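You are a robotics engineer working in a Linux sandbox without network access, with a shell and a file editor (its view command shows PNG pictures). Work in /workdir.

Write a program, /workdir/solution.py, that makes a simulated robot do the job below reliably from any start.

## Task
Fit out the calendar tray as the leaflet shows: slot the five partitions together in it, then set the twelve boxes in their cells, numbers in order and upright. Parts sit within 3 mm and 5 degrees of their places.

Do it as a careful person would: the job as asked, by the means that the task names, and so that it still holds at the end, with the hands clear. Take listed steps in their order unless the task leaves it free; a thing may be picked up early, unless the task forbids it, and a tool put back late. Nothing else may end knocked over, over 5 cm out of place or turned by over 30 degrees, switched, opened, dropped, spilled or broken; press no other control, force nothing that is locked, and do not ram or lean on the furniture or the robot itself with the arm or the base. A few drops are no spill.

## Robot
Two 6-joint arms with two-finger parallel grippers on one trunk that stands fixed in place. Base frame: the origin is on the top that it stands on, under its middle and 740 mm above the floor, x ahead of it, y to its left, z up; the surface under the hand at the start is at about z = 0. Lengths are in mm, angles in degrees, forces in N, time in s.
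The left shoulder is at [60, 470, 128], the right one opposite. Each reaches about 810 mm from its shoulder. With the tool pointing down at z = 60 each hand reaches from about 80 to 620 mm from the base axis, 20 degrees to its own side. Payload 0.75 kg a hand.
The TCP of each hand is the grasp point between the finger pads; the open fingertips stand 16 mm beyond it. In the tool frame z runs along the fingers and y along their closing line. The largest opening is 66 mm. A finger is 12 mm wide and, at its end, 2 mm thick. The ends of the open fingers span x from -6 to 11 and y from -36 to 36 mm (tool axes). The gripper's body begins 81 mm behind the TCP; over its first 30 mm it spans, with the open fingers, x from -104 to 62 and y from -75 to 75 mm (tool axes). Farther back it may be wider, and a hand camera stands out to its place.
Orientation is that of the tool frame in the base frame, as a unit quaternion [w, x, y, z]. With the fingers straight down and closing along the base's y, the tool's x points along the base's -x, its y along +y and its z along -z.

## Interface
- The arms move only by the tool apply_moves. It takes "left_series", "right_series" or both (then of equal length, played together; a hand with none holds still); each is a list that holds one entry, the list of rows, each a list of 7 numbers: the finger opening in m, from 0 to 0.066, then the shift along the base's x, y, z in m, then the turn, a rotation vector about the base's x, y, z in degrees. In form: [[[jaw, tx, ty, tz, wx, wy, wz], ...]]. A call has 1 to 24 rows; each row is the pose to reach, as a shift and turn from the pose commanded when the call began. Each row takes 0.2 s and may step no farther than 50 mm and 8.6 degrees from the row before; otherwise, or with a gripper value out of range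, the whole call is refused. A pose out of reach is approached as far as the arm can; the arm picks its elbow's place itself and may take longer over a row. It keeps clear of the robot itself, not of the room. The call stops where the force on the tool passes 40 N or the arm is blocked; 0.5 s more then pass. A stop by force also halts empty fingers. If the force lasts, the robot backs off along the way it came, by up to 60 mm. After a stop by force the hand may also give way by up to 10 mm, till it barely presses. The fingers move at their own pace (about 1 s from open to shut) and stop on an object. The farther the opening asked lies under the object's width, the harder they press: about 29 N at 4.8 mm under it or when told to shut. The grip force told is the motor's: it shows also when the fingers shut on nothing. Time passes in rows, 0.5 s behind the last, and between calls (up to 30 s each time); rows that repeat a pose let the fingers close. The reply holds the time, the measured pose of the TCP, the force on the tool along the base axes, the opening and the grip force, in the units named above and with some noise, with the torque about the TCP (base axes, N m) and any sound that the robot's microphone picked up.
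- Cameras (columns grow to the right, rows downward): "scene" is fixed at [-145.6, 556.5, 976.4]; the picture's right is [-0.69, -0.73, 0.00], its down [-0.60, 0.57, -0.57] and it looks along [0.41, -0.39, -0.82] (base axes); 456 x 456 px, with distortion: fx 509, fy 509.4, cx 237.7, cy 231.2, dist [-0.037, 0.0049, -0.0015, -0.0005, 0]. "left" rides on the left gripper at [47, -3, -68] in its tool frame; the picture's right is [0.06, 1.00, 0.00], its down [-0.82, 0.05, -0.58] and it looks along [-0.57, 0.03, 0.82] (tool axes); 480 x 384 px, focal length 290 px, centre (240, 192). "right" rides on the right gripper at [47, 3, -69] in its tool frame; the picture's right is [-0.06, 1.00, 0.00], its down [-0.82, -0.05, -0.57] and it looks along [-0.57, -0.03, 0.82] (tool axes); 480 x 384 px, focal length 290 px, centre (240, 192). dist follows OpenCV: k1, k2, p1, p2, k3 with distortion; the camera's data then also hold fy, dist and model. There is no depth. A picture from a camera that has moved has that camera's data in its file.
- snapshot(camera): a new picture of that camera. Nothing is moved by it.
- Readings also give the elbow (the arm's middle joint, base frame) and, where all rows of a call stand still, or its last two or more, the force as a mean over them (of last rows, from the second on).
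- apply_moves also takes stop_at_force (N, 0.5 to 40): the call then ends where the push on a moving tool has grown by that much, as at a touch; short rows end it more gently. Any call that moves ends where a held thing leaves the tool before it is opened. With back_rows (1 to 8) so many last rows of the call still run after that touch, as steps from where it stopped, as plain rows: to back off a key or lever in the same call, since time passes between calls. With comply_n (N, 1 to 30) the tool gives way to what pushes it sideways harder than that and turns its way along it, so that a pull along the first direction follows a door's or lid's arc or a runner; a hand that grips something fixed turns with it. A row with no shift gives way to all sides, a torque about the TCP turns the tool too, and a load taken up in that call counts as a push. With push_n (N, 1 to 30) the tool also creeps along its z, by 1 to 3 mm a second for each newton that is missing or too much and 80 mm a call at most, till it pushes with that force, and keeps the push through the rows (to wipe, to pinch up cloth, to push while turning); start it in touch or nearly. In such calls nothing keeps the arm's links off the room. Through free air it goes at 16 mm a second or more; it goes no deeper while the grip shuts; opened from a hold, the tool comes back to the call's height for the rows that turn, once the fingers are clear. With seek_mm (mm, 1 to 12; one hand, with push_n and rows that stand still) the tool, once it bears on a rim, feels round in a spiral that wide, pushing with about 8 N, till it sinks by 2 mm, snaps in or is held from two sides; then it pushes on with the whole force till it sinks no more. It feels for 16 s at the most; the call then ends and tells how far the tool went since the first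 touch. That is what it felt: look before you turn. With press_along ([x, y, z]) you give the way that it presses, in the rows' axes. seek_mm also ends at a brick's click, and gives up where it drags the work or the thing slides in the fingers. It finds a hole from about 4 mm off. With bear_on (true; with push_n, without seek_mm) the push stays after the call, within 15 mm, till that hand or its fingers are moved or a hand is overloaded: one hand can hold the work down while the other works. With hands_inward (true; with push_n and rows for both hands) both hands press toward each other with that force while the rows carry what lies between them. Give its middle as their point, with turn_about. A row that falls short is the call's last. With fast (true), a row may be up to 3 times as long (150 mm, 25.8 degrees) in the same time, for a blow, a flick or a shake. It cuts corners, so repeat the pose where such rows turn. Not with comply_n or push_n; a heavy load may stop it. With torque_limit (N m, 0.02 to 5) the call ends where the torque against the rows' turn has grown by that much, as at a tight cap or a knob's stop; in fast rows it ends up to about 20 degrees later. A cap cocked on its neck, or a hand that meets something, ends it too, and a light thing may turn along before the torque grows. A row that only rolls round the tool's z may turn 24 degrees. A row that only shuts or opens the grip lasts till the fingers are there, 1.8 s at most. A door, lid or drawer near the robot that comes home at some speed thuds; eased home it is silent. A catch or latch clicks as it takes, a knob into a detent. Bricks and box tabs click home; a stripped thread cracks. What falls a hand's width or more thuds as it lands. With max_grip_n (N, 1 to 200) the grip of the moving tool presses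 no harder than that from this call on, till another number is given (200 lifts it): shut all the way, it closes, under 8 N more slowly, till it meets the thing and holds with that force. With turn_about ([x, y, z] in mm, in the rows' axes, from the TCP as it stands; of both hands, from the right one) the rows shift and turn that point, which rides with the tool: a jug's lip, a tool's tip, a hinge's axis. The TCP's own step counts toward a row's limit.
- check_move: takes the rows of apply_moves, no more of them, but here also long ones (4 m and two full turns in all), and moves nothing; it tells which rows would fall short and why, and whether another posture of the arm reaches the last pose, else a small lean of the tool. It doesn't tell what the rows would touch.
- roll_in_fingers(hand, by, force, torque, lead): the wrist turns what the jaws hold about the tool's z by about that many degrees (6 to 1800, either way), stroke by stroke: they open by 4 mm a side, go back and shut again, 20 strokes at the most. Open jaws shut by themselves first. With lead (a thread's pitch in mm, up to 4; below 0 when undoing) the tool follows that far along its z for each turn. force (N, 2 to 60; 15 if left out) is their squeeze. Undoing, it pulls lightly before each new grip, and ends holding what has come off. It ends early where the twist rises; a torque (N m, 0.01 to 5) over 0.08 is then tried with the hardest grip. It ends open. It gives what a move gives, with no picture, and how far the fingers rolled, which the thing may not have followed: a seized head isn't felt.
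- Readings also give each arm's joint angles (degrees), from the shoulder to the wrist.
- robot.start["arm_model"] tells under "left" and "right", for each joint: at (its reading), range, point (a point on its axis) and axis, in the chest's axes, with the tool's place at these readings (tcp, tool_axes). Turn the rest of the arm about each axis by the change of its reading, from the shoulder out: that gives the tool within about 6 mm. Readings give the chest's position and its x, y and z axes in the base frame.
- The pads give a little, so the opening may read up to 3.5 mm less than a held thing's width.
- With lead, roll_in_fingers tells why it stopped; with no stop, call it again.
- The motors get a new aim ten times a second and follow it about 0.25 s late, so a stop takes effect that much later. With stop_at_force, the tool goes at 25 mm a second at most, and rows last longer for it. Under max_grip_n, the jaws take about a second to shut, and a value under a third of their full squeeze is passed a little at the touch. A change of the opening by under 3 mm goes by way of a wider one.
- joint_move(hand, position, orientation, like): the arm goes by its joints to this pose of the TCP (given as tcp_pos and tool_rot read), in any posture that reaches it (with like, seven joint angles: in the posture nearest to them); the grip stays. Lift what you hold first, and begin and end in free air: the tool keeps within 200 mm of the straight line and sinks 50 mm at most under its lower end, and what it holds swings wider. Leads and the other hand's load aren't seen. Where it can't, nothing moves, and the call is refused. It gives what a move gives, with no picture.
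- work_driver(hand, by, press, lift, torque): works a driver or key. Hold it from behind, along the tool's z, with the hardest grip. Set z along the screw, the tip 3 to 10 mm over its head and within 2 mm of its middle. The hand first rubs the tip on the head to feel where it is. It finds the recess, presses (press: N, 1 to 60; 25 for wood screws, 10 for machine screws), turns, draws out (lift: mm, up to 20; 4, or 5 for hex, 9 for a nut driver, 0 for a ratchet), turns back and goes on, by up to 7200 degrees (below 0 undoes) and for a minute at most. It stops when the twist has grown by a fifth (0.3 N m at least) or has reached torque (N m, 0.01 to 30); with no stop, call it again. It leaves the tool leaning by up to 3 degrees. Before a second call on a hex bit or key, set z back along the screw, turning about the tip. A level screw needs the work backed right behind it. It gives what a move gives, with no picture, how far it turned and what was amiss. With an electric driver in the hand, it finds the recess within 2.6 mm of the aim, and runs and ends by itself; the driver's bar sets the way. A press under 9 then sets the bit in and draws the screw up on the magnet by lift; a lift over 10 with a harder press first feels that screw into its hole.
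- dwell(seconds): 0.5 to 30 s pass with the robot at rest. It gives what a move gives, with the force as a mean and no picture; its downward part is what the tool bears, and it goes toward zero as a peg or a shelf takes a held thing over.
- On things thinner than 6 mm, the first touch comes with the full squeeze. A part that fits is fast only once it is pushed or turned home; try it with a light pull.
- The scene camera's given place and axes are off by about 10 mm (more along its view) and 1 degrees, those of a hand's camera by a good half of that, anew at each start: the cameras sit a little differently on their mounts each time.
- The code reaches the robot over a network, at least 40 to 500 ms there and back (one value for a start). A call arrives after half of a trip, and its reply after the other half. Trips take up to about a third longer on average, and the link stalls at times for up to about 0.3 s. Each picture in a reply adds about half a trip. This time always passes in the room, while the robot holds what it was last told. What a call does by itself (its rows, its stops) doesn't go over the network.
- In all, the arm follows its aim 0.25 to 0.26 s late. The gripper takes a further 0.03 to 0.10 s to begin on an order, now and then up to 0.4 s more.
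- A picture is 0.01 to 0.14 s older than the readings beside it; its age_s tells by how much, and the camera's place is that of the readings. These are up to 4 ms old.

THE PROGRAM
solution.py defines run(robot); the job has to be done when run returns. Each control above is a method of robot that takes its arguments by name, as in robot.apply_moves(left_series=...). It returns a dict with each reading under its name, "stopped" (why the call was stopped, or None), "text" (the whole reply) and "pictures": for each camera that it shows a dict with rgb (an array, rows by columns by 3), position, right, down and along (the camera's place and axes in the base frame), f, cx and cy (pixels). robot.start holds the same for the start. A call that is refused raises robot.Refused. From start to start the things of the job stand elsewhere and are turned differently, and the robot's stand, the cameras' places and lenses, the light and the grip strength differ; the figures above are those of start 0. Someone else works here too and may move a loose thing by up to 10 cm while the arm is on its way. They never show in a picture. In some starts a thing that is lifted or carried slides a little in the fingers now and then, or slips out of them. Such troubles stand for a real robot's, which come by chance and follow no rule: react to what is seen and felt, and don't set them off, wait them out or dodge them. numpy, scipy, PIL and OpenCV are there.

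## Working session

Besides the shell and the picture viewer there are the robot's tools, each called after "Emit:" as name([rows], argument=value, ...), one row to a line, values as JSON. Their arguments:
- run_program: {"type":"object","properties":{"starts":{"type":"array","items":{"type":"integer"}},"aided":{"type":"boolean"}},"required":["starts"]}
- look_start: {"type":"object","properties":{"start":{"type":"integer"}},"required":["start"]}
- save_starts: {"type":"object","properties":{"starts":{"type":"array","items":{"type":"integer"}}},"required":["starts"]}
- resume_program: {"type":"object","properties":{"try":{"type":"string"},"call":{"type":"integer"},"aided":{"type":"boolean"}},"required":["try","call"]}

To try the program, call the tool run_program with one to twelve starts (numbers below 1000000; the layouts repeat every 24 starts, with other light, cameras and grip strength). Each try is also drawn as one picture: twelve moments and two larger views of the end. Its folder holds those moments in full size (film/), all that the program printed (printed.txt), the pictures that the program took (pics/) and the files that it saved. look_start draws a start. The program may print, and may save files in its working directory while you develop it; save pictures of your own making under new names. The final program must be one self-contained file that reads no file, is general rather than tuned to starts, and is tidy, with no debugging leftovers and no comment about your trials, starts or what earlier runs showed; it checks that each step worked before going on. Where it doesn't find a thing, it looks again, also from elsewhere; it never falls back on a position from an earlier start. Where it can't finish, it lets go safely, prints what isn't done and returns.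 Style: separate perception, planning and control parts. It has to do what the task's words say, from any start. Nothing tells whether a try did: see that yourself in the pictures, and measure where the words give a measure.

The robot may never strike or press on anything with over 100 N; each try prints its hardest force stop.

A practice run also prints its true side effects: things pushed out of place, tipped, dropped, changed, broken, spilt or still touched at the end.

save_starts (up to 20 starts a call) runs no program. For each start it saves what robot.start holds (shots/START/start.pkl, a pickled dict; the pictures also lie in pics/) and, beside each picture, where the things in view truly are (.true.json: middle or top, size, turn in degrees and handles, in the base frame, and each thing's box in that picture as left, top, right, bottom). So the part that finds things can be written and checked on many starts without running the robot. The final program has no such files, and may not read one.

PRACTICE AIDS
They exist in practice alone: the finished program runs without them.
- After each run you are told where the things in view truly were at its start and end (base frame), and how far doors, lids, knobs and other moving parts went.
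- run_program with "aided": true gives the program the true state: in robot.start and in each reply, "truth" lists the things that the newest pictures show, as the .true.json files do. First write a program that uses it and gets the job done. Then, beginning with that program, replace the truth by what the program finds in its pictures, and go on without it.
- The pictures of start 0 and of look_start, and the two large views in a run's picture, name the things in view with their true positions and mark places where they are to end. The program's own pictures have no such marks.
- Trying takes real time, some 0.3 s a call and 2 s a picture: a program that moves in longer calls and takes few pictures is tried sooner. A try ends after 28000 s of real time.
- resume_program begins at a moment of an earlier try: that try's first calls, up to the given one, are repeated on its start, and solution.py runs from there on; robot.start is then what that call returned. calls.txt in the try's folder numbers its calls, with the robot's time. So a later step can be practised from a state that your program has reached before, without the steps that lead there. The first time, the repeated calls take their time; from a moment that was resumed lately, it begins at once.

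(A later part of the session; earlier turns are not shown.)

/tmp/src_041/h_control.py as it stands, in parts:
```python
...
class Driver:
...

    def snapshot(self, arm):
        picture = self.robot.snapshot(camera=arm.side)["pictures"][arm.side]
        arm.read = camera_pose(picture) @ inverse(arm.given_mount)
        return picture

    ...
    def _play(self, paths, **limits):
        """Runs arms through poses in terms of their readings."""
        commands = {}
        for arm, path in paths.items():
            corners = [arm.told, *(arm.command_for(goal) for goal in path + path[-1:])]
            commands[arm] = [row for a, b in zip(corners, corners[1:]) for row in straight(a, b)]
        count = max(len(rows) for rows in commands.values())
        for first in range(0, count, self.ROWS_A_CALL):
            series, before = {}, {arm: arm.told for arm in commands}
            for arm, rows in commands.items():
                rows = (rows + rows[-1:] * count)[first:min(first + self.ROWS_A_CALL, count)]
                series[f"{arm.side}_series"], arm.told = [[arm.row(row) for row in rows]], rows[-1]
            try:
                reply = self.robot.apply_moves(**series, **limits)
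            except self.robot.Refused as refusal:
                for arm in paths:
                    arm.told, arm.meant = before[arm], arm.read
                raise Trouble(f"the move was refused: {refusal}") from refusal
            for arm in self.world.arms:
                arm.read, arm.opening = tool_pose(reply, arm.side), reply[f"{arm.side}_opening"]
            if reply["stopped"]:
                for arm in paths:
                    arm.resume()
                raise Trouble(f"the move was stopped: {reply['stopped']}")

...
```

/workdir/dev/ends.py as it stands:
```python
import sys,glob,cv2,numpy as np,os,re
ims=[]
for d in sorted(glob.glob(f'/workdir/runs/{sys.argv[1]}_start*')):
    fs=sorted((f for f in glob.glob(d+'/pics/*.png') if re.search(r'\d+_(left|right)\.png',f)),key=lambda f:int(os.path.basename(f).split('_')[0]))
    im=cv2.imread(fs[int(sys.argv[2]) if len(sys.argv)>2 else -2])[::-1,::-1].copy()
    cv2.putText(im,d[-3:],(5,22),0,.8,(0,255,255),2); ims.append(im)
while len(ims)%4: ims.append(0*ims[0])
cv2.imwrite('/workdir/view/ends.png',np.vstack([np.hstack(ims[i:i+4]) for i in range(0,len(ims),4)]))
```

View /workdir/view/t6011.png

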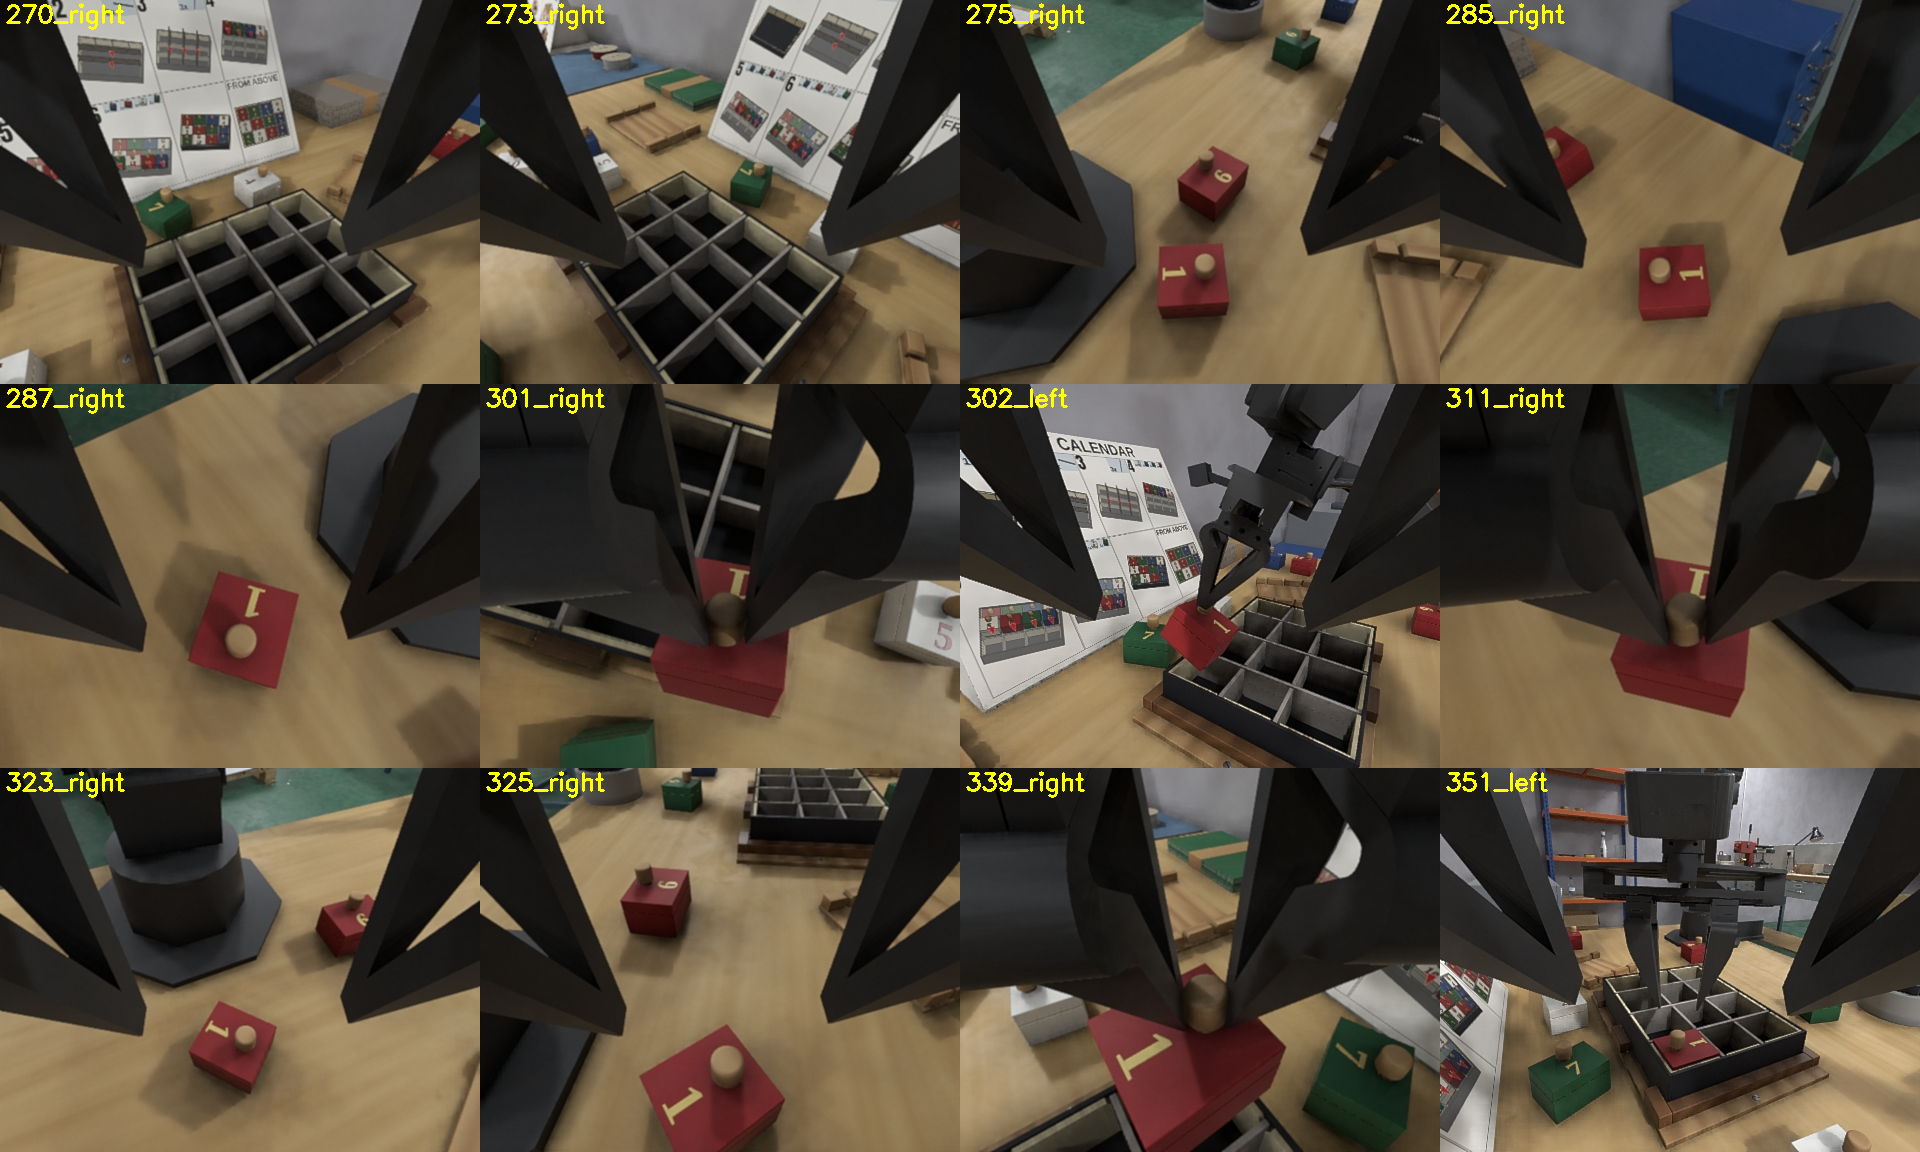

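Emit:
run_program(starts=[6012,6013,6014,6015,6016,6017,6018,6019,6020,6021,6022,6023], aided=false)

```text
start 6012: the program ran to its end; ended at 1413 s after 642 calls; force stops 0; side effects: none; picture: runs/042_start6012/film.png
truly, at the start (base frame, mm): long partition middle [479.0, 295.0, 21.0], turned -91.0 degrees; long partition middle [515.0, 294.0, 21.0], turned -91.0 degrees; short partition middle [398.0, -335.0, 21.0], turned -66.0 degrees; short partition middle [431.0, -320.0, 21.0], turned -66.0 degrees; short partition middle [464.0, -306.0, 21.0], turned -66.0 degrees; number one box middle [460.0, -485.0, 26.0], turned 45.0 degrees; number two box middle [343.0, 416.0, 26.0], turned 89.0 degrees; number three box middle [201.0, -334.0, 26.0], turned 26.0 degrees; number four box middle [315.0, -511.0, 26.0], turned -37.0 degrees; number five box middle [475.0, -30.0, 26.0], turned 6.0 degrees; number six box middle [83.0, -165.0, 26.0], turned -76.0 degrees; number seven box middle [110.0, 136.0, 26.0], turned -46.0 degrees; number eight box middle [191.0, 204.0, 26.0], turned -113.0 degrees; number nine box middle [127.0, -30.0, 26.0], turned 41.0 degrees; number ten box middle [336.0, 186.0, 26.0], turned -59.0 degrees; number eleven box middle [308.0, -301.0, 26.0], turned 10.0 degrees
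truly, at the end (base frame, mm): long partition middle [301.0, -31.0, 26.0], turned 90.0 degrees; long partition middle [348.0, -31.0, 26.0], turned 90.0 degrees; short partition middle [324.0, -89.0, 26.0], turned -180.0 degrees; short partition middle [324.0, -30.0, 26.0], turned -180.0 degrees; short partition middle [324.0, 28.0, 26.0], turned 180.0 degrees; number one box middle [375.0, 53.0, 36.0], turned -90.0 degrees; number two box middle [375.0, -1.0, 36.0], turned -90.0 degrees; number three box middle [374.0, -60.0, 36.0], turned -90.0 degrees; number four box middle [374.0, -114.0, 36.0], turned -90.0 degrees; number five box middle [324.0, 52.0, 36.0], turned -90.0 degrees; number six box middle [324.0, -2.0, 36.0], turned -90.0 degrees; number seven box middle [325.0, -60.0, 36.0], turned -90.0 degrees; number eight box middle [324.0, -115.0, 36.0], turned -90.0 degrees; number nine box middle [273.0, 52.0, 36.0], turned -90.0 degrees; number ten box middle [274.0, -2.0, 36.0], turned -90.0 degrees; number eleven box middle [275.0, -59.0, 36.0], turned -90.0 degrees
box 9: it isn't where it was
The tray is fitted out.

start 6013: the program ran to its end; ended at 1297 s after 614 calls; force stops 0; side effects: none; picture: runs/042_start6013/film.png
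truly, at the start (base frame, mm): long partition middle [427.0, 233.0, 21.0], turned -85.0 degrees; long partition middle [463.0, 236.0, 21.0], turned -85.0 degrees; short partition middle [437.0, -326.0, 21.0], turned -106.0 degrees; short partition middle [472.0, -336.0, 21.0], turned -106.0 degrees; short partition middle [506.0, -346.0, 21.0], turned -106.0 degrees; number one box middle [305.0, -503.0, 26.0], turned -122.0 degrees; number two box middle [260.0, 346.0, 26.0], turned -174.0 degrees; number three box middle [475.0, -88.0, 26.0], turned -127.0 degrees; number four box middle [178.0, -142.0, 26.0], turned -45.0 degrees; number five box middle [77.0, 106.0, 26.0], turned 66.0 degrees; number six box middle [252.0, -286.0, 26.0], turned -163.0 degrees; number seven box middle [279.0, 208.0, 26.0], turned 161.0 degrees; number eight box middle [465.0, 30.0, 26.0], turned 37.0 degrees; number nine box middle [333.0, -337.0, 26.0], turned 58.0 degrees; number ten box middle [165.0, 342.0, 26.0], turned -156.0 degrees; number eleven box middle [119.0, -279.0, 26.0], turned 16.0 degrees
truly, at the end (base frame, mm): long partition middle [301.0, -31.0, 26.0], turned 90.0 degrees; long partition middle [348.0, -31.0, 26.0], turned 90.0 degrees; short partition middle [324.0, 29.0, 26.0], turned -180.0 degrees; short partition middle [324.0, -30.0, 26.0], turned 180.0 degrees; short partition middle [324.0, -90.0, 26.0], turned 180.0 degrees; number one box middle [375.0, 53.0, 36.0], turned -91.0 degrees; number two box middle [375.0, -1.0, 36.0], turned -89.0 degrees; number three box middle [374.0, -61.0, 36.0], turned -90.0 degrees; number four box middle [375.0, -114.0, 36.0], turned -90.0 degrees; number five box middle [324.0, 53.0, 36.0], turned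 -90.0 degrees; number six box middle [324.0, -2.0, 36.0], turned -90.0 degrees; number seven box middle [325.0, -61.0, 36.0], turned -90.0 degrees; number eight box middle [324.0, -115.0, 36.0], turned -90.0 degrees; number nine box middle [275.0, 53.0, 36.0], turned -90.0 degrees; number ten box middle [275.0, -2.0, 36.0], turned -90.0 degrees; number eleven box middle [275.0, -60.0, 36.0], turned -90.0 degrees
The tray is fitted out.

start 6014: the program ran to its end; ended at 1192 s after 612 calls; force stops 0; side effects: none; picture: runs/042_start6014/film.png
truly, at the start (base frame, mm): long partition middle [405.0, 285.0, 21.0], turned -89.0 degrees; long partition middle [441.0, 286.0, 21.0], turned -89.0 degrees; short partition middle [424.0, -279.0, 21.0], turned -86.0 degrees; short partition middle [460.0, -276.0, 21.0], turned -86.0 degrees; short partition middle [496.0, -274.0, 21.0], turned -86.0 degrees; number one box middle [275.0, -496.0, 26.0], turned 71.0 degrees; number two box middle [172.0, 30.0, 26.0], turned 64.0 degrees; number three box middle [257.0, -240.0, 26.0], turned -109.0 degrees; number four box middle [506.0, -475.0, 26.0], turned 90.0 degrees; number five box middle [46.0, 153.0, 26.0], turned 127.0 degrees; number six box middle [178.0, -267.0, 26.0], turned -79.0 degrees; number seven box middle [266.0, 206.0, 26.0], turned -109.0 degrees; number eight box middle [468.0, 6.0, 26.0], turned -116.0 degrees; number nine box middle [265.0, -354.0, 26.0], turned 80.0 degrees; number ten box middle [73.0, 284.0, 26.0], turned -159.0 degrees; number eleven box middle [352.0, -369.0, 26.0], turned 5.0 degrees
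truly, at the end (base frame, mm): long partition middle [301.0, -31.0, 26.0], turned 90.0 degrees; long partition middle [348.0, -31.0, 26.0], turned 90.0 degrees; short partition middle [324.0, 28.0, 26.0], turned -180.0 degrees; short partition middle [324.0, -31.0, 26.0], turned 180.0 degrees; short partition middle [324.0, -90.0, 26.0], turned 180.0 degrees; number one box middle [375.0, 52.0, 36.0], turned -90.0 degrees; number two box middle [374.0, -1.0, 36.0], turned -90.0 degrees; number three box middle [375.0, -61.0, 36.0], turned -90.0 degrees; number four box middle [375.0, -114.0, 36.0], turned -90.0 degrees; number five box middle [325.0, 52.0, 36.0], turned -90.0 degrees; number six box middle [324.0, -1.0, 36.0], turned -90.0 degrees; number seven box middle [325.0, -61.0, 36.0], turned -90.0 degrees; number eight box middle [325.0, -115.0, 36.0], turned -90.0 degrees; number nine box middle [275.0, 53.0, 36.0], turned -90.0 degrees; number ten box middle [275.0, -2.0, 36.0], turned -90.0 degrees; number eleven box middle [275.0, -61.0, 36.0], turned -90.0 degrees
The tray is fitted out.

start 6015: the program ran to its end; ended at 1423 s after 672 calls; force stops 0; side effects: none; picture: runs/042_start6015/film.png
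truly, at the start (base frame, mm): long partition middle [413.0, 360.0, 21.0], turned -101.0 degrees; long partition middle [449.0, 354.0, 21.0], turned -101.0 degrees; short partition middle [407.0, -222.0, 21.0], turned -76.0 degrees; short partition middle [442.0, -213.0, 21.0], turned -76.0 degrees; short partition middle [477.0, -205.0, 21.0], turned -76.0 degrees; number one box middle [93.0, -222.0, 26.0], turned 122.0 degrees; number two box middle [482.0, 128.0, 26.0], turned -84.0 degrees; number three box middle [270.0, -374.0, 26.0], turned 39.0 degrees; number four box middle [473.0, 41.0, 26.0], turned -47.0 degrees; number five box middle [131.0, 295.0, 26.0], turned 69.0 degrees; number six box middle [307.0, -192.0, 26.0], turned 22.0 degrees; number seven box middle [282.0, 363.0, 26.0], turned 48.0 degrees; number eight box middle [161.0, 87.0, 26.0], turned 20.0 degrees; number nine box middle [142.0, -2.0, 26.0], turned -157.0 degrees; number ten box middle [290.0, 460.0, 26.0], turned 124.0 degrees; number eleven box middle [364.0, -361.0, 26.0], turned -179.0 degrees
truly, at the end (base frame, mm): long partition middle [347.0, 71.0, 26.0], turned 90.0 degrees; long partition middle [301.0, 71.0, 26.0], turned 90.0 degrees; short partition middle [324.0, 130.0, 26.0], turned -180.0 degrees; short partition middle [324.0, 71.0, 26.0], turned -180.0 degrees; short partition middle [324.0, 12.0, 26.0], turned -180.0 degrees; number one box middle [374.0, 155.0, 36.0], turned -91.0 degrees; number two box middle [374.0, 100.0, 36.0], turned -90.0 degrees; number three box middle [375.0, 41.0, 36.0], turned -90.0 degrees; number four box middle [373.0, -12.0, 36.0], turned -90.0 degrees; number five box middle [324.0, 155.0, 36.0], turned -90.0 degrees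; number six box middle [324.0, 100.0, 36.0], turned -90.0 degrees; number seven box middle [323.0, 41.0, 36.0], turned -90.0 degrees; number eight box middle [323.0, -12.0, 36.0], turned -90.0 degrees; number nine box middle [274.0, 155.0, 36.0], turned -90.0 degrees; number ten box middle [274.0, 100.0, 36.0], turned -90.0 degrees; number eleven box middle [274.0, 41.0, 36.0], turned -90.0 degrees
The tray is fitted out.

start 6016: the program ran to its end; ended at 1279 s after 626 calls; force stops 0; side effects: none; picture: runs/042_start6016/film.png
truly, at the start (base frame, mm): long partition middle [439.0, 309.0, 21.0], turned -90.0 degrees; long partition middle [475.0, 309.0, 21.0], turned -90.0 degrees; short partition middle [415.0, -276.0, 21.0], turned -85.0 degrees; short partition middle [451.0, -273.0, 21.0], turned -85.0 degrees; short partition middle [487.0, -270.0, 21.0], turned -85.0 degrees; number one box middle [61.0, -126.0, 26.0], turned -30.0 degrees; number two box middle [226.0, 450.0, 26.0], turned -18.0 degrees; number three box middle [415.0, -441.0, 26.0], turned 69.0 degrees; number four box middle [156.0, 50.0, 26.0], turned -164.0 degrees; number five box middle [340.0, 251.0, 26.0], turned -60.0 degrees; number six box middle [259.0, -437.0, 26.0], turned -169.0 degrees; number seven box middle [344.0, 364.0, 26.0], turned -89.0 degrees; number eight box middle [169.0, 243.0, 26.0], turned 100.0 degrees; number nine box middle [156.0, -90.0, 26.0], turned -145.0 degrees; number ten box middle [82.0, 258.0, 26.0], turned 29.0 degrees; number eleven box middle [307.0, -303.0, 26.0], turned -178.0 degrees
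truly, at the end (base frame, mm): long partition middle [301.0, 20.0, 26.0], turned 90.0 degrees; long partition middle [348.0, 20.0, 26.0], turned 90.0 degrees; short partition middle [324.0, 79.0, 26.0], turned -180.0 degrees; short partition middle [325.0, 20.0, 26.0], turned -180.0 degrees; short partition middle [325.0, -39.0, 26.0], turned -180.0 degrees; number one box middle [374.0, 103.0, 36.0], turned -90.0 degrees; number two box middle [374.0, 50.0, 36.0], turned -90.0 degrees; number three box middle [375.0, -9.0, 36.0], turned -90.0 degrees; number four box middle [375.0, -63.0, 36.0], turned -90.0 degrees; number five box middle [325.0, 103.0, 36.0], turned -90.0 degrees; number six box middle [324.0, 49.0, 36.0], turned -90.0 degrees; number seven box middle [326.0, -10.0, 36.0], turned -90.0 degrees; number eight box middle [325.0, -64.0, 36.0], turned -90.0 degrees; number nine box middle [275.0, 104.0, 36.0], turned -90.0 degrees; number ten box middle [275.0, 50.0, 36.0], turned -90.0 degrees; number eleven box middle [274.0, -10.0, 36.0], turned -90.0 degrees
The tray is fitted out.

start 6017: the program ran to its end; ended at 1287 s after 669 calls; force stops 0; side effects: none; picture: runs/042_start6017/film.png
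truly, at the start (base frame, mm): long partition middle [419.0, 395.0, 21.0], turned -108.0 degrees; long partition middle [454.0, 384.0, 21.0], turned -108.0 degrees; short partition middle [379.0, -192.0, 21.0], turned -89.0 degrees; short partition middle [415.0, -192.0, 21.0], turned -89.0 degrees; short partition middle [451.0, -191.0, 21.0], turned -89.0 degrees; number one box middle [474.0, 14.0, 26.0], turned 9.0 degrees; number two box middle [247.0, 260.0, 26.0], turned 7.0 degrees; number three box middle [166.0, -320.0, 26.0], turned -121.0 degrees; number four box middle [563.0, -193.0, 26.0], turned 77.0 degrees; number five box middle [187.0, 85.0, 26.0], turned 32.0 degrees; number six box middle [338.0, -329.0, 26.0], turned -95.0 degrees; number seven box middle [326.0, 541.0, 26.0], turned 179.0 degrees; number eight box middle [147.0, 201.0, 26.0], turned -37.0 degrees; number nine box middle [149.0, 12.0, 26.0], turned 1.0 degrees; number ten box middle [185.0, 332.0, 26.0], turned -179.0 degrees; number eleven box middle [106.0, -186.0, 26.0], turned 141.0 degrees
truly, at the end (base frame, mm): long partition middle [348.0, 70.0, 26.0], turned 90.0 degrees; long partition middle [301.0, 70.0, 26.0], turned 90.0 degrees; short partition middle [325.0, 128.0, 26.0], turned 180.0 degrees; short partition middle [325.0, 70.0, 26.0], turned 180.0 degrees; short partition middle [324.0, 11.0, 26.0], turned 180.0 degrees; number one box middle [374.0, 153.0, 36.0], turned -90.0 degrees; number two box middle [375.0, 99.0, 36.0], turned -91.0 degrees; number three box middle [375.0, 40.0, 36.0], turned -90.0 degrees; number four box middle [374.0, -14.0, 36.0], turned -90.0 degrees; number five box middle [325.0, 153.0, 36.0], turned -91.0 degrees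; number six box middle [326.0, 99.0, 36.0], turned -90.0 degrees; number seven box middle [326.0, 40.0, 36.0], turned -90.0 degrees; number eight box middle [325.0, -14.0, 36.0], turned -90.0 degrees; number nine box middle [276.0, 153.0, 36.0], turned -90.0 degrees; number ten box middle [276.0, 99.0, 36.0], turned -90.0 degrees; number eleven box middle [274.0, 40.0, 36.0], turned -90.0 degrees
box 3: it isn't where it was
The tray is fitted out.

start 6018: the program ran to its end; ended at 1435 s after 658 calls; force stops 0; side effects: none; picture: runs/042_start6018/film.png
truly, at the start (base frame, mm): long partition middle [354.0, 172.0, 21.0], turned -69.0 degrees; long partition middle [387.0, 185.0, 21.0], turned -69.0 degrees; short partition middle [325.0, -366.0, 21.0], turned -91.0 degrees; short partition middle [361.0, -367.0, 21.0], turned -91.0 degrees; short partition middle [397.0, -368.0, 21.0], turned -91.0 degrees; number one box middle [135.0, -171.0, 26.0], turned 162.0 degrees; number two box middle [96.0, -37.0, 26.0], turned -98.0 degrees; number three box middle [418.0, -107.0, 26.0], turned 61.0 degrees; number four box middle [251.0, -321.0, 26.0], turned 113.0 degrees; number five box middle [256.0, 370.0, 26.0], turned 160.0 degrees; number six box middle [57.0, -206.0, 26.0], turned 79.0 degrees; number seven box middle [123.0, 270.0, 26.0], turned 127.0 degrees; number eight box middle [89.0, 95.0, 26.0], turned 53.0 degrees; number nine box middle [135.0, -334.0, 26.0], turned -170.0 degrees; number ten box middle [235.0, 249.0, 26.0], turned -161.0 degrees; number eleven box middle [213.0, -503.0, 26.0], turned 33.0 degrees
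truly, at the end (base frame, mm): long partition middle [251.0, -80.0, 26.0], turned 90.0 degrees; long partition middle [298.0, -80.0, 26.0], turned 90.0 degrees; short partition middle [274.0, -139.0, 26.0], turned -180.0 degrees; short partition middle [274.0, -80.0, 26.0], turned 180.0 degrees; short partition middle [274.0, -21.0, 26.0], turned 180.0 degrees; number one box middle [325.0, 3.0, 36.0], turned -90.0 degrees; number two box middle [325.0, -51.0, 36.0], turned -90.0 degrees; number three box middle [325.0, -110.0, 36.0], turned -90.0 degrees; number four box middle [324.0, -164.0, 36.0], turned -90.0 degrees; number five box middle [275.0, 3.0, 36.0], turned -90.0 degrees; number six box middle [275.0, -50.0, 36.0], turned -90.0 degrees; number seven box middle [275.0, -109.0, 36.0], turned -90.0 degrees; number eight box middle [275.0, -164.0, 36.0], turned -90.0 degrees; number nine box middle [224.0, 4.0, 36.0], turned -89.0 degrees; number ten box middle [225.0, -50.0, 36.0], turned -90.0 degrees; number eleven box middle [224.0, -109.0, 36.0], turned -90.0 degrees
box 11: something is in the way
box 11: something is in the way
The tray is fitted out.

start 6019: the program ran to its end; ended at 1242 s after 580 calls; force stops 0; side effects: none; picture: runs/042_start6019/film.png
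truly, at the start (base frame, mm): long partition middle [381.0, 235.0, 21.0], turned -89.0 degrees; long partition middle [417.0, 236.0, 21.0], turned -89.0 degrees; short partition middle [388.0, -326.0, 21.0], turned -92.0 degrees; short partition middle [424.0, -327.0, 21.0], turned -92.0 degrees; short partition middle [460.0, -329.0, 21.0], turned -92.0 degrees; number one box middle [312.0, -225.0, 26.0], turned -165.0 degrees; number two box middle [60.0, 246.0, 26.0], turned 150.0 degrees; number three box middle [260.0, -324.0, 26.0], turned 74.0 degrees; number four box middle [148.0, -332.0, 26.0], turned 16.0 degrees; number five box middle [88.0, -24.0, 26.0], turned -119.0 degrees; number six box middle [213.0, -410.0, 26.0], turned -96.0 degrees; number seven box middle [128.0, 136.0, 26.0], turned 21.0 degrees; number eight box middle [215.0, 337.0, 26.0], turned 110.0 degrees; number nine box middle [130.0, -213.0, 26.0], turned 3.0 degrees; number ten box middle [190.0, 244.0, 26.0], turned -133.0 degrees; number eleven box middle [347.0, -516.0, 26.0], turned 16.0 degrees
truly, at the end (base frame, mm): long partition middle [251.0, -31.0, 26.0], turned 90.0 degrees; long partition middle [298.0, -31.0, 26.0], turned 90.0 degrees; short partition middle [274.0, -90.0, 26.0], turned -180.0 degrees; short partition middle [274.0, -30.0, 26.0], turned -180.0 degrees; number one box middle [325.0, 53.0, 36.0], turned -90.0 degrees; number two box middle [325.0, -1.0, 36.0], turned -90.0 degrees; number three box middle [324.0, -60.0, 36.0], turned -90.0 degrees; number four box middle [325.0, -114.0, 36.0], turned -90.0 degrees; number five box middle [275.0, 52.0, 36.0], turned -90.0 degrees; number six box middle [274.0, -1.0, 36.0], turned -90.0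 degrees; number seven box middle [275.0, -61.0, 36.0], turned -90.0 degrees; number eight box middle [276.0, -115.0, 36.0], turned -90.0 degrees; number nine box middle [224.0, 53.0, 36.0], turned -90.0 degrees; number ten box middle [225.0, -2.0, 36.0], turned -90.0 degrees; number eleven box middle [224.0, -59.0, 36.0], turned -90.0 degrees; number twelve box middle [226.0, -115.0, 36.0], turned -90.0 degrees
The tray is fitted out.

start 6020: the program ran to its end; ended at 1361 s after 674 calls; force stops 0; side effects: none; picture: runs/042_start6020/film.png
truly, at the start (base frame, mm): long partition middle [386.0, 308.0, 21.0], turned -94.0 degrees; long partition middle [422.0, 305.0, 21.0], turned -94.0 degrees; short partition middle [379.0, -250.0, 21.0], turned -90.0 degrees; short partition middle [415.0, -250.0, 21.0], turned -90.0 degrees; short partition middle [451.0, -250.0, 21.0], turned -90.0 degrees; number one box middle [161.0, -322.0, 26.0], turned -45.0 degrees; number two box middle [475.0, 472.0, 26.0], turned -135.0 degrees; number three box middle [426.0, -119.0, 26.0], turned -69.0 degrees; number four box middle [116.0, -72.0, 26.0], turned -69.0 degrees; number five box middle [112.0, 48.0, 26.0], turned 155.0 degrees; number six box middle [68.0, -168.0, 26.0], turned -33.0 degrees; number seven box middle [405.0, 112.0, 26.0], turned 102.0 degrees; number eight box middle [55.0, 131.0, 26.0], turned 131.0 degrees; number nine box middle [252.0, -177.0, 26.0], turned -159.0 degrees; number ten box middle [216.0, 259.0, 26.0], turned -93.0 degrees; number eleven box middle [353.0, -391.0, 26.0], turned 161.0 degrees
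truly, at the end (base frame, mm): long partition middle [298.0, 20.0, 26.0], turned 90.0 degrees; long partition middle [251.0, 20.0, 26.0], turned 90.0 degrees; short partition middle [274.0, 78.0, 26.0], turned 180.0 degrees; short partition middle [274.0, 19.0, 26.0], turned -180.0 degrees; short partition middle [274.0, -39.0, 26.0], turned -180.0 degrees; number one box middle [325.0, 103.0, 36.0], turned -90.0 degrees; number two box middle [325.0, 49.0, 36.0], turned -90.0 degrees; number three box middle [325.0, -10.0, 36.0], turned -90.0 degrees; number four box middle [324.0, -63.0, 36.0], turned -90.0 degrees; number five box middle [274.0, 103.0, 36.0], turned -90.0 degrees; number six box middle [274.0, 49.0, 36.0], turned -90.0 degrees; number seven box middle [275.0, -10.0, 36.0], turned -90.0 degrees; number eight box middle [275.0, -65.0, 36.0], turned -90.0 degrees; number nine box middle [225.0, 103.0, 36.0], turned -90.0 degrees; number ten box middle [225.0, 48.0, 36.0], turned -90.0 degrees; number eleven box middle [224.0, -10.0, 36.0], turned -90.0 degrees
box 4: it isn't where it was
The tray is fitted out.

start 6021: the program ran to its end; ended at 1371 s after 691 calls; force stops 0; side effects: none; picture: runs/042_start6021/film.png
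truly, at the start (base frame, mm): long partition middle [458.0, 409.0, 21.0], turned -98.0 degrees; long partition middle [494.0, 403.0, 21.0], turned -98.0 degrees; short partition middle [411.0, -202.0, 21.0], turned -95.0 degrees; short partition middle [447.0, -205.0, 21.0], turned -95.0 degrees; short partition middle [483.0, -208.0, 21.0], turned -95.0 degrees; number one box middle [178.0, 9.0, 26.0], turned -156.0 degrees; number two box middle [110.0, 189.0, 26.0], turned 110.0 degrees; number three box middle [166.0, -185.0, 26.0], turned 180.0 degrees; number four box middle [474.0, -24.0, 26.0], turned 120.0 degrees; number five box middle [282.0, 388.0, 26.0], turned 153.0 degrees; number six box middle [145.0, -273.0, 26.0], turned 110.0 degrees; number seven box middle [351.0, 599.0, 26.0], turned -174.0 degrees; number eight box middle [479.0, 138.0, 26.0], turned 84.0 degrees; number nine box middle [405.0, -450.0, 26.0], turned -170.0 degrees; number ten box middle [255.0, 293.0, 26.0], turned -145.0 degrees; number eleven box middle [292.0, -177.0, 26.0], turned 147.0 degrees
truly, at the end (base frame, mm): long partition middle [302.0, 70.0, 26.0], turned 90.0 degrees; long partition middle [349.0, 70.0, 26.0], turned 90.0 degrees; short partition middle [325.0, 129.0, 26.0], turned 180.0 degrees; short partition middle [325.0, 71.0, 26.0], turned 180.0 degrees; short partition middle [325.0, 11.0, 26.0], turned 180.0 degrees; number one box middle [375.0, 154.0, 36.0], turned -90.0 degrees; number two box middle [375.0, 99.0, 36.0], turned -90.0 degrees; number three box middle [375.0, 40.0, 36.0], turned -90.0 degrees; number four box middle [376.0, -13.0, 36.0], turned -90.0 degrees; number five box middle [326.0, 154.0, 36.0], turned -90.0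 degrees; number six box middle [325.0, 100.0, 36.0], turned -90.0 degrees; number seven box middle [326.0, 42.0, 36.0], turned -90.0 degrees; number eight box middle [326.0, -13.0, 36.0], turned -90.0 degrees; number nine box middle [276.0, 154.0, 36.0], turned -90.0 degrees; number ten box middle [276.0, 101.0, 36.0], turned -90.0 degrees; number eleven box middle [276.0, 42.0, 36.0], turned -90.0 degrees
The tray is fitted out.

start 6022: the program ran to its end; ended at 1243 s after 626 calls; force stops 0; side effects: none; picture: runs/042_start6022/film.png
truly, at the start (base frame, mm): long partition middle [477.0, 288.0, 21.0], turned -90.0 degrees; long partition middle [513.0, 288.0, 21.0], turned -90.0 degrees; short partition middle [404.0, -275.0, 21.0], turned -92.0 degrees; short partition middle [440.0, -276.0, 21.0], turned -92.0 degrees; short partition middle [476.0, -277.0, 21.0], turned -92.0 degrees; number one box middle [332.0, -448.0, 26.0], turned 178.0 degrees; number two box middle [122.0, -6.0, 26.0], turned 125.0 degrees; number three box middle [185.0, -301.0, 26.0], turned -49.0 degrees; number four box middle [478.0, -3.0, 26.0], turned -47.0 degrees; number five box middle [347.0, 199.0, 26.0], turned -45.0 degrees; number six box middle [416.0, -465.0, 26.0], turned 134.0 degrees; number seven box middle [203.0, 323.0, 26.0], turned 70.0 degrees; number eight box middle [187.0, 168.0, 26.0], turned -13.0 degrees; number nine box middle [287.0, -231.0, 26.0], turned -129.0 degrees; number ten box middle [367.0, 302.0, 26.0], turned -19.0 degrees; number eleven box middle [250.0, -429.0, 26.0], turned 177.0 degrees
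truly, at the end (base frame, mm): long partition middle [301.0, -31.0, 26.0], turned 90.0 degrees; long partition middle [348.0, -31.0, 26.0], turned 90.0 degrees; short partition middle [324.0, 28.0, 26.0], turned -180.0 degrees; short partition middle [324.0, -31.0, 26.0], turned 180.0 degrees; short partition middle [324.0, -89.0, 26.0], turned -180.0 degrees; number one box middle [374.0, 53.0, 36.0], turned -90.0 degrees; number two box middle [374.0, -1.0, 36.0], turned -90.0 degrees; number three box middle [375.0, -60.0, 36.0], turned -90.0 degrees; number four box middle [375.0, -114.0, 36.0], turned -90.0 degrees; number five box middle [323.0, 53.0, 36.0], turned -90.0 degrees; number six box middle [324.0, -1.0, 36.0], turned -90.0 degrees; number seven box middle [323.0, -60.0, 36.0], turned -90.0 degrees; number eight box middle [324.0, -114.0, 36.0], turned -90.0 degrees; number nine box middle [274.0, 53.0, 36.0], turned -91.0 degrees; number ten box middle [273.0, -1.0, 36.0], turned -90.0 degrees; number eleven box middle [275.0, -59.0, 36.0], turned -90.0 degrees
The tray is fitted out.

start 6023: the program ran to its end; ended at 1368 s after 655 calls; force stops 0; side effects: none; picture: runs/042_start6023/film.png
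truly, at the start (base frame, mm): long partition middle [425.0, 244.0, 21.0], turned -106.0 degrees; long partition middle [460.0, 234.0, 21.0], turned -106.0 degrees; short partition middle [423.0, -309.0, 21.0], turned -86.0 degrees; short partition middle [459.0, -306.0, 21.0], turned -86.0 degrees; short partition middle [495.0, -304.0, 21.0], turned -86.0 degrees; number one box middle [176.0, -188.0, 26.0], turned 143.0 degrees; number two box middle [279.0, 245.0, 26.0], turned 127.0 degrees; number three box middle [336.0, -244.0, 26.0], turned -92.0 degrees; number four box middle [475.0, 45.0, 26.0], turned -56.0 degrees; number five box middle [174.0, 213.0, 26.0], turned -54.0 degrees; number six box middle [209.0, -301.0, 26.0], turned -163.0 degrees; number seven box middle [159.0, 56.0, 26.0], turned 81.0 degrees; number eight box middle [267.0, 389.0, 26.0], turned -126.0 degrees; number nine box middle [343.0, -406.0, 26.0], turned -57.0 degrees; number ten box middle [104.0, 328.0, 26.0], turned -36.0 degrees; number eleven box middle [195.0, -404.0, 26.0], turned -159.0 degrees
truly, at the end (base frame, mm): long partition middle [301.0, -29.0, 26.0], turned 90.0 degrees; long partition middle [348.0, -29.0, 26.0], turned 90.0 degrees; short partition middle [324.0, 30.0, 26.0], turned -180.0 degrees; short partition middle [324.0, -29.0, 26.0], turned 180.0 degrees; short partition middle [324.0, -88.0, 26.0], turned 180.0 degrees; number one box middle [375.0, 54.0, 36.0], turned -90.0 degrees; number two box middle [374.0, 0.0, 36.0], turned -90.0 degrees; number three box middle [374.0, -59.0, 36.0], turned -90.0 degrees; number four box middle [375.0, -112.0, 36.0], turned -90.0 degrees; number five box middle [324.0, 54.0, 36.0], turned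 -90.0 degrees; number six box middle [324.0, 0.0, 36.0], turned -90.0 degrees; number seven box middle [324.0, -58.0, 36.0], turned -90.0 degrees; number eight box middle [325.0, -112.0, 36.0], turned -90.0 degrees; number nine box middle [275.0, 55.0, 36.0], turned -90.0 degrees; number ten box middle [275.0, 0.0, 36.0], turned -90.0 degrees; number eleven box middle [275.0, -58.0, 36.0], turned -90.0 degrees
box 4: it hangs askew in the fingers
The tray is fitted out.
```

```bash
cd /workdir && python dev/ends.py 042 -1 && cp view/ends.png view/ends_042_a.png && python dev/ends.py 042 -2 && cp view/ends.png view/ends_042_b.png; grep -n "something is in the way" -B22 -A6 src/h_control.py; echo; ls runs/042_start6018/pics | grep png | tail -32 | tr '\n' ' '; echo; sed -n '570,658p' runs/042_start6018/calls.txt | sed 's/apply_moves/m/;s/snapshot/SNAP/' | tr '\n' ';'; echo; ls runs/042_start6019/pics | grep png | sed -n '50,76p' | tr '\n' ' '
```

```text
132-    def glide(self, arm, hands, pace=3.0):
133-        """Takes a hand through true poses by `pace` mm a row; it may bear on things."""
134-        self._creep(arm, [self._reading_for(arm, hand) for hand in hands], pace)
135-
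136-    def lower(self, arm, hand, heights, way=UP):
137-        """Comes straight down over a true pose through these heights; tells whether the way was free."""
138-        for height in heights:
139-            if self.held_up(arm):
140-                return False
141-            self.glide(arm, [shifted(hand, height * way)])
142-        return not self.held_up(arm)
143-
144-    def home_in(self, arm, hand, heights, way=UP):
145-        """Comes down over a true pose in free air and corrects its aim at these heights.
146-
147-        Shoulder and elbow take a run-up to each, so that they slide the same way as on the way ahead.
148-        """
149-        for height in heights:
150-            goal = self._reading_for(arm, shifted(hand, height * way))
151-            run_up = arm.kinematics.forward(arm.kinematics.solve(goal) - self.RUN_UP)
152-            self._creep(arm, [run_up, run_up, goal], pace=3)
153-            if height < heights[0] and self.held_up(arm):
154:                raise Trouble("something is in the way")
155-            arm.learn_bias(0.5)
156-
157-    def make_up_depth(self, arm):
158-        """Pushes on by as much as the hand has stayed over its aim, unless it is plainly blocked."""
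159-        lag = arm.read[2, 3] - arm.meant[2, 3]
160-        if 1.5 < lag < self.BLOCKED_LAG:

550_right.png 562_right.png 563_left.png 574_right.png 575_left.png 579_left.png 582_left.png 593_left.png 594_right.png 605_left.png 606_right.png 609_right.png 611_right.png 615_right.png 618_right.png 622_right.png 624_right.png 638_right.png 639_left.png 649_right.png 650_left.png 654_left.png 656_left.png 667_left.png 677_right.png 689_right.png 691_left.png 701_right.png 702_left.png 706_right.png 708_right.png 717_right.png 
570 1231.7 s m;571 1233.3 s m;572 1234.7 s m;573 1236.5 s m;574 1238.5 s m;575 1243.4 s m;576 1247.6 s m;577 1252.5 s m;578 1253.7 s m;579 1256.2 s m;580 1256.4 s SNAP;581 1256.9 s SNAP;582 1259.7 s m;583 1261.7 s m;584 1266.5 s m;585 1267.6 s m;586 1269.2 s m;587 1271.0 s m;588 1272.4 s m;589 1274.2 s m;590 1276.2 s m;591 1276.5 s SNAP;592 1277.0 s SNAP;593 1282.5 s m;594 1285.9 s m;595 1290.8 s m;596 1291.1 s SNAP;597 1296.1 s m;598 1296.5 s SNAP;599 1300.0 s m;600 1302.2 s m;601 1304.4 s m;602 1306.0 s m;603 1307.4 s m;604 1309.2 s m;605 1311.2 s m;606 1315.7 s m;607 1318.7 s m;608 1319.0 s SNAP;609 1321.9 s m;610 1324.5 s m;611 1326.3 s m;612 1327.9 s m;613 1329.4 s m;614 1331.2 s m;615 1333.2 s m;616 1337.5 s m;617 1341.1 s m;618 1341.4 s SNAP;619 1344.3 s m;620 1346.5 s m;621 1348.8 s m;622 1350.4 s m;623 1351.8 s m;624 1353.6 s m;625 1355.6 s m;626 1359.9 s m;627 1364.8 s m;628 1365.8 s m;629 1368.2 s m;630 1368.5 s SNAP;631 1368.9 s SNAP;632 1371.7 s m;633 1373.9 s m;634 1378.7 s m;635 1380.0 s m;636 1381.6 s m;637 1383.4 s m;638 1384.8 s m;639 1386.6 s m;640 1388.6 s m;641 1388.9 s SNAP;642 1389.4 s SNAP;643 1394.8 s m;644 1395.8 s m;645 1398.2 s m;646 1398.5 s SNAP;647 1403.1 s m;648 1403.4 s SNAP;649 1413.9 s m;650 1415.2 s m;651 1418.1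 s m;652 1420.3 s m;653 1422.5 s m;654 1424.3 s m;655 1426.3 s m;656 1429.9 s m;657 1430.2 s SNAP;658 1435.3 s m;
185_right.png 187_right.png 203_right.png 204_left.png 210_right.png 211_left.png 217_right.png 218_left.png 223_right.png 225_right.png 237_right.png 238_left.png 244_right.png 245_left.png 251_right.png 252_left.png 255_right.png 258_right.png 261_right.png 263_right.png 276_right.png 277_left.png 288_right.png 289_left.png 293_left.png 297_left.png 309_left.png 
```

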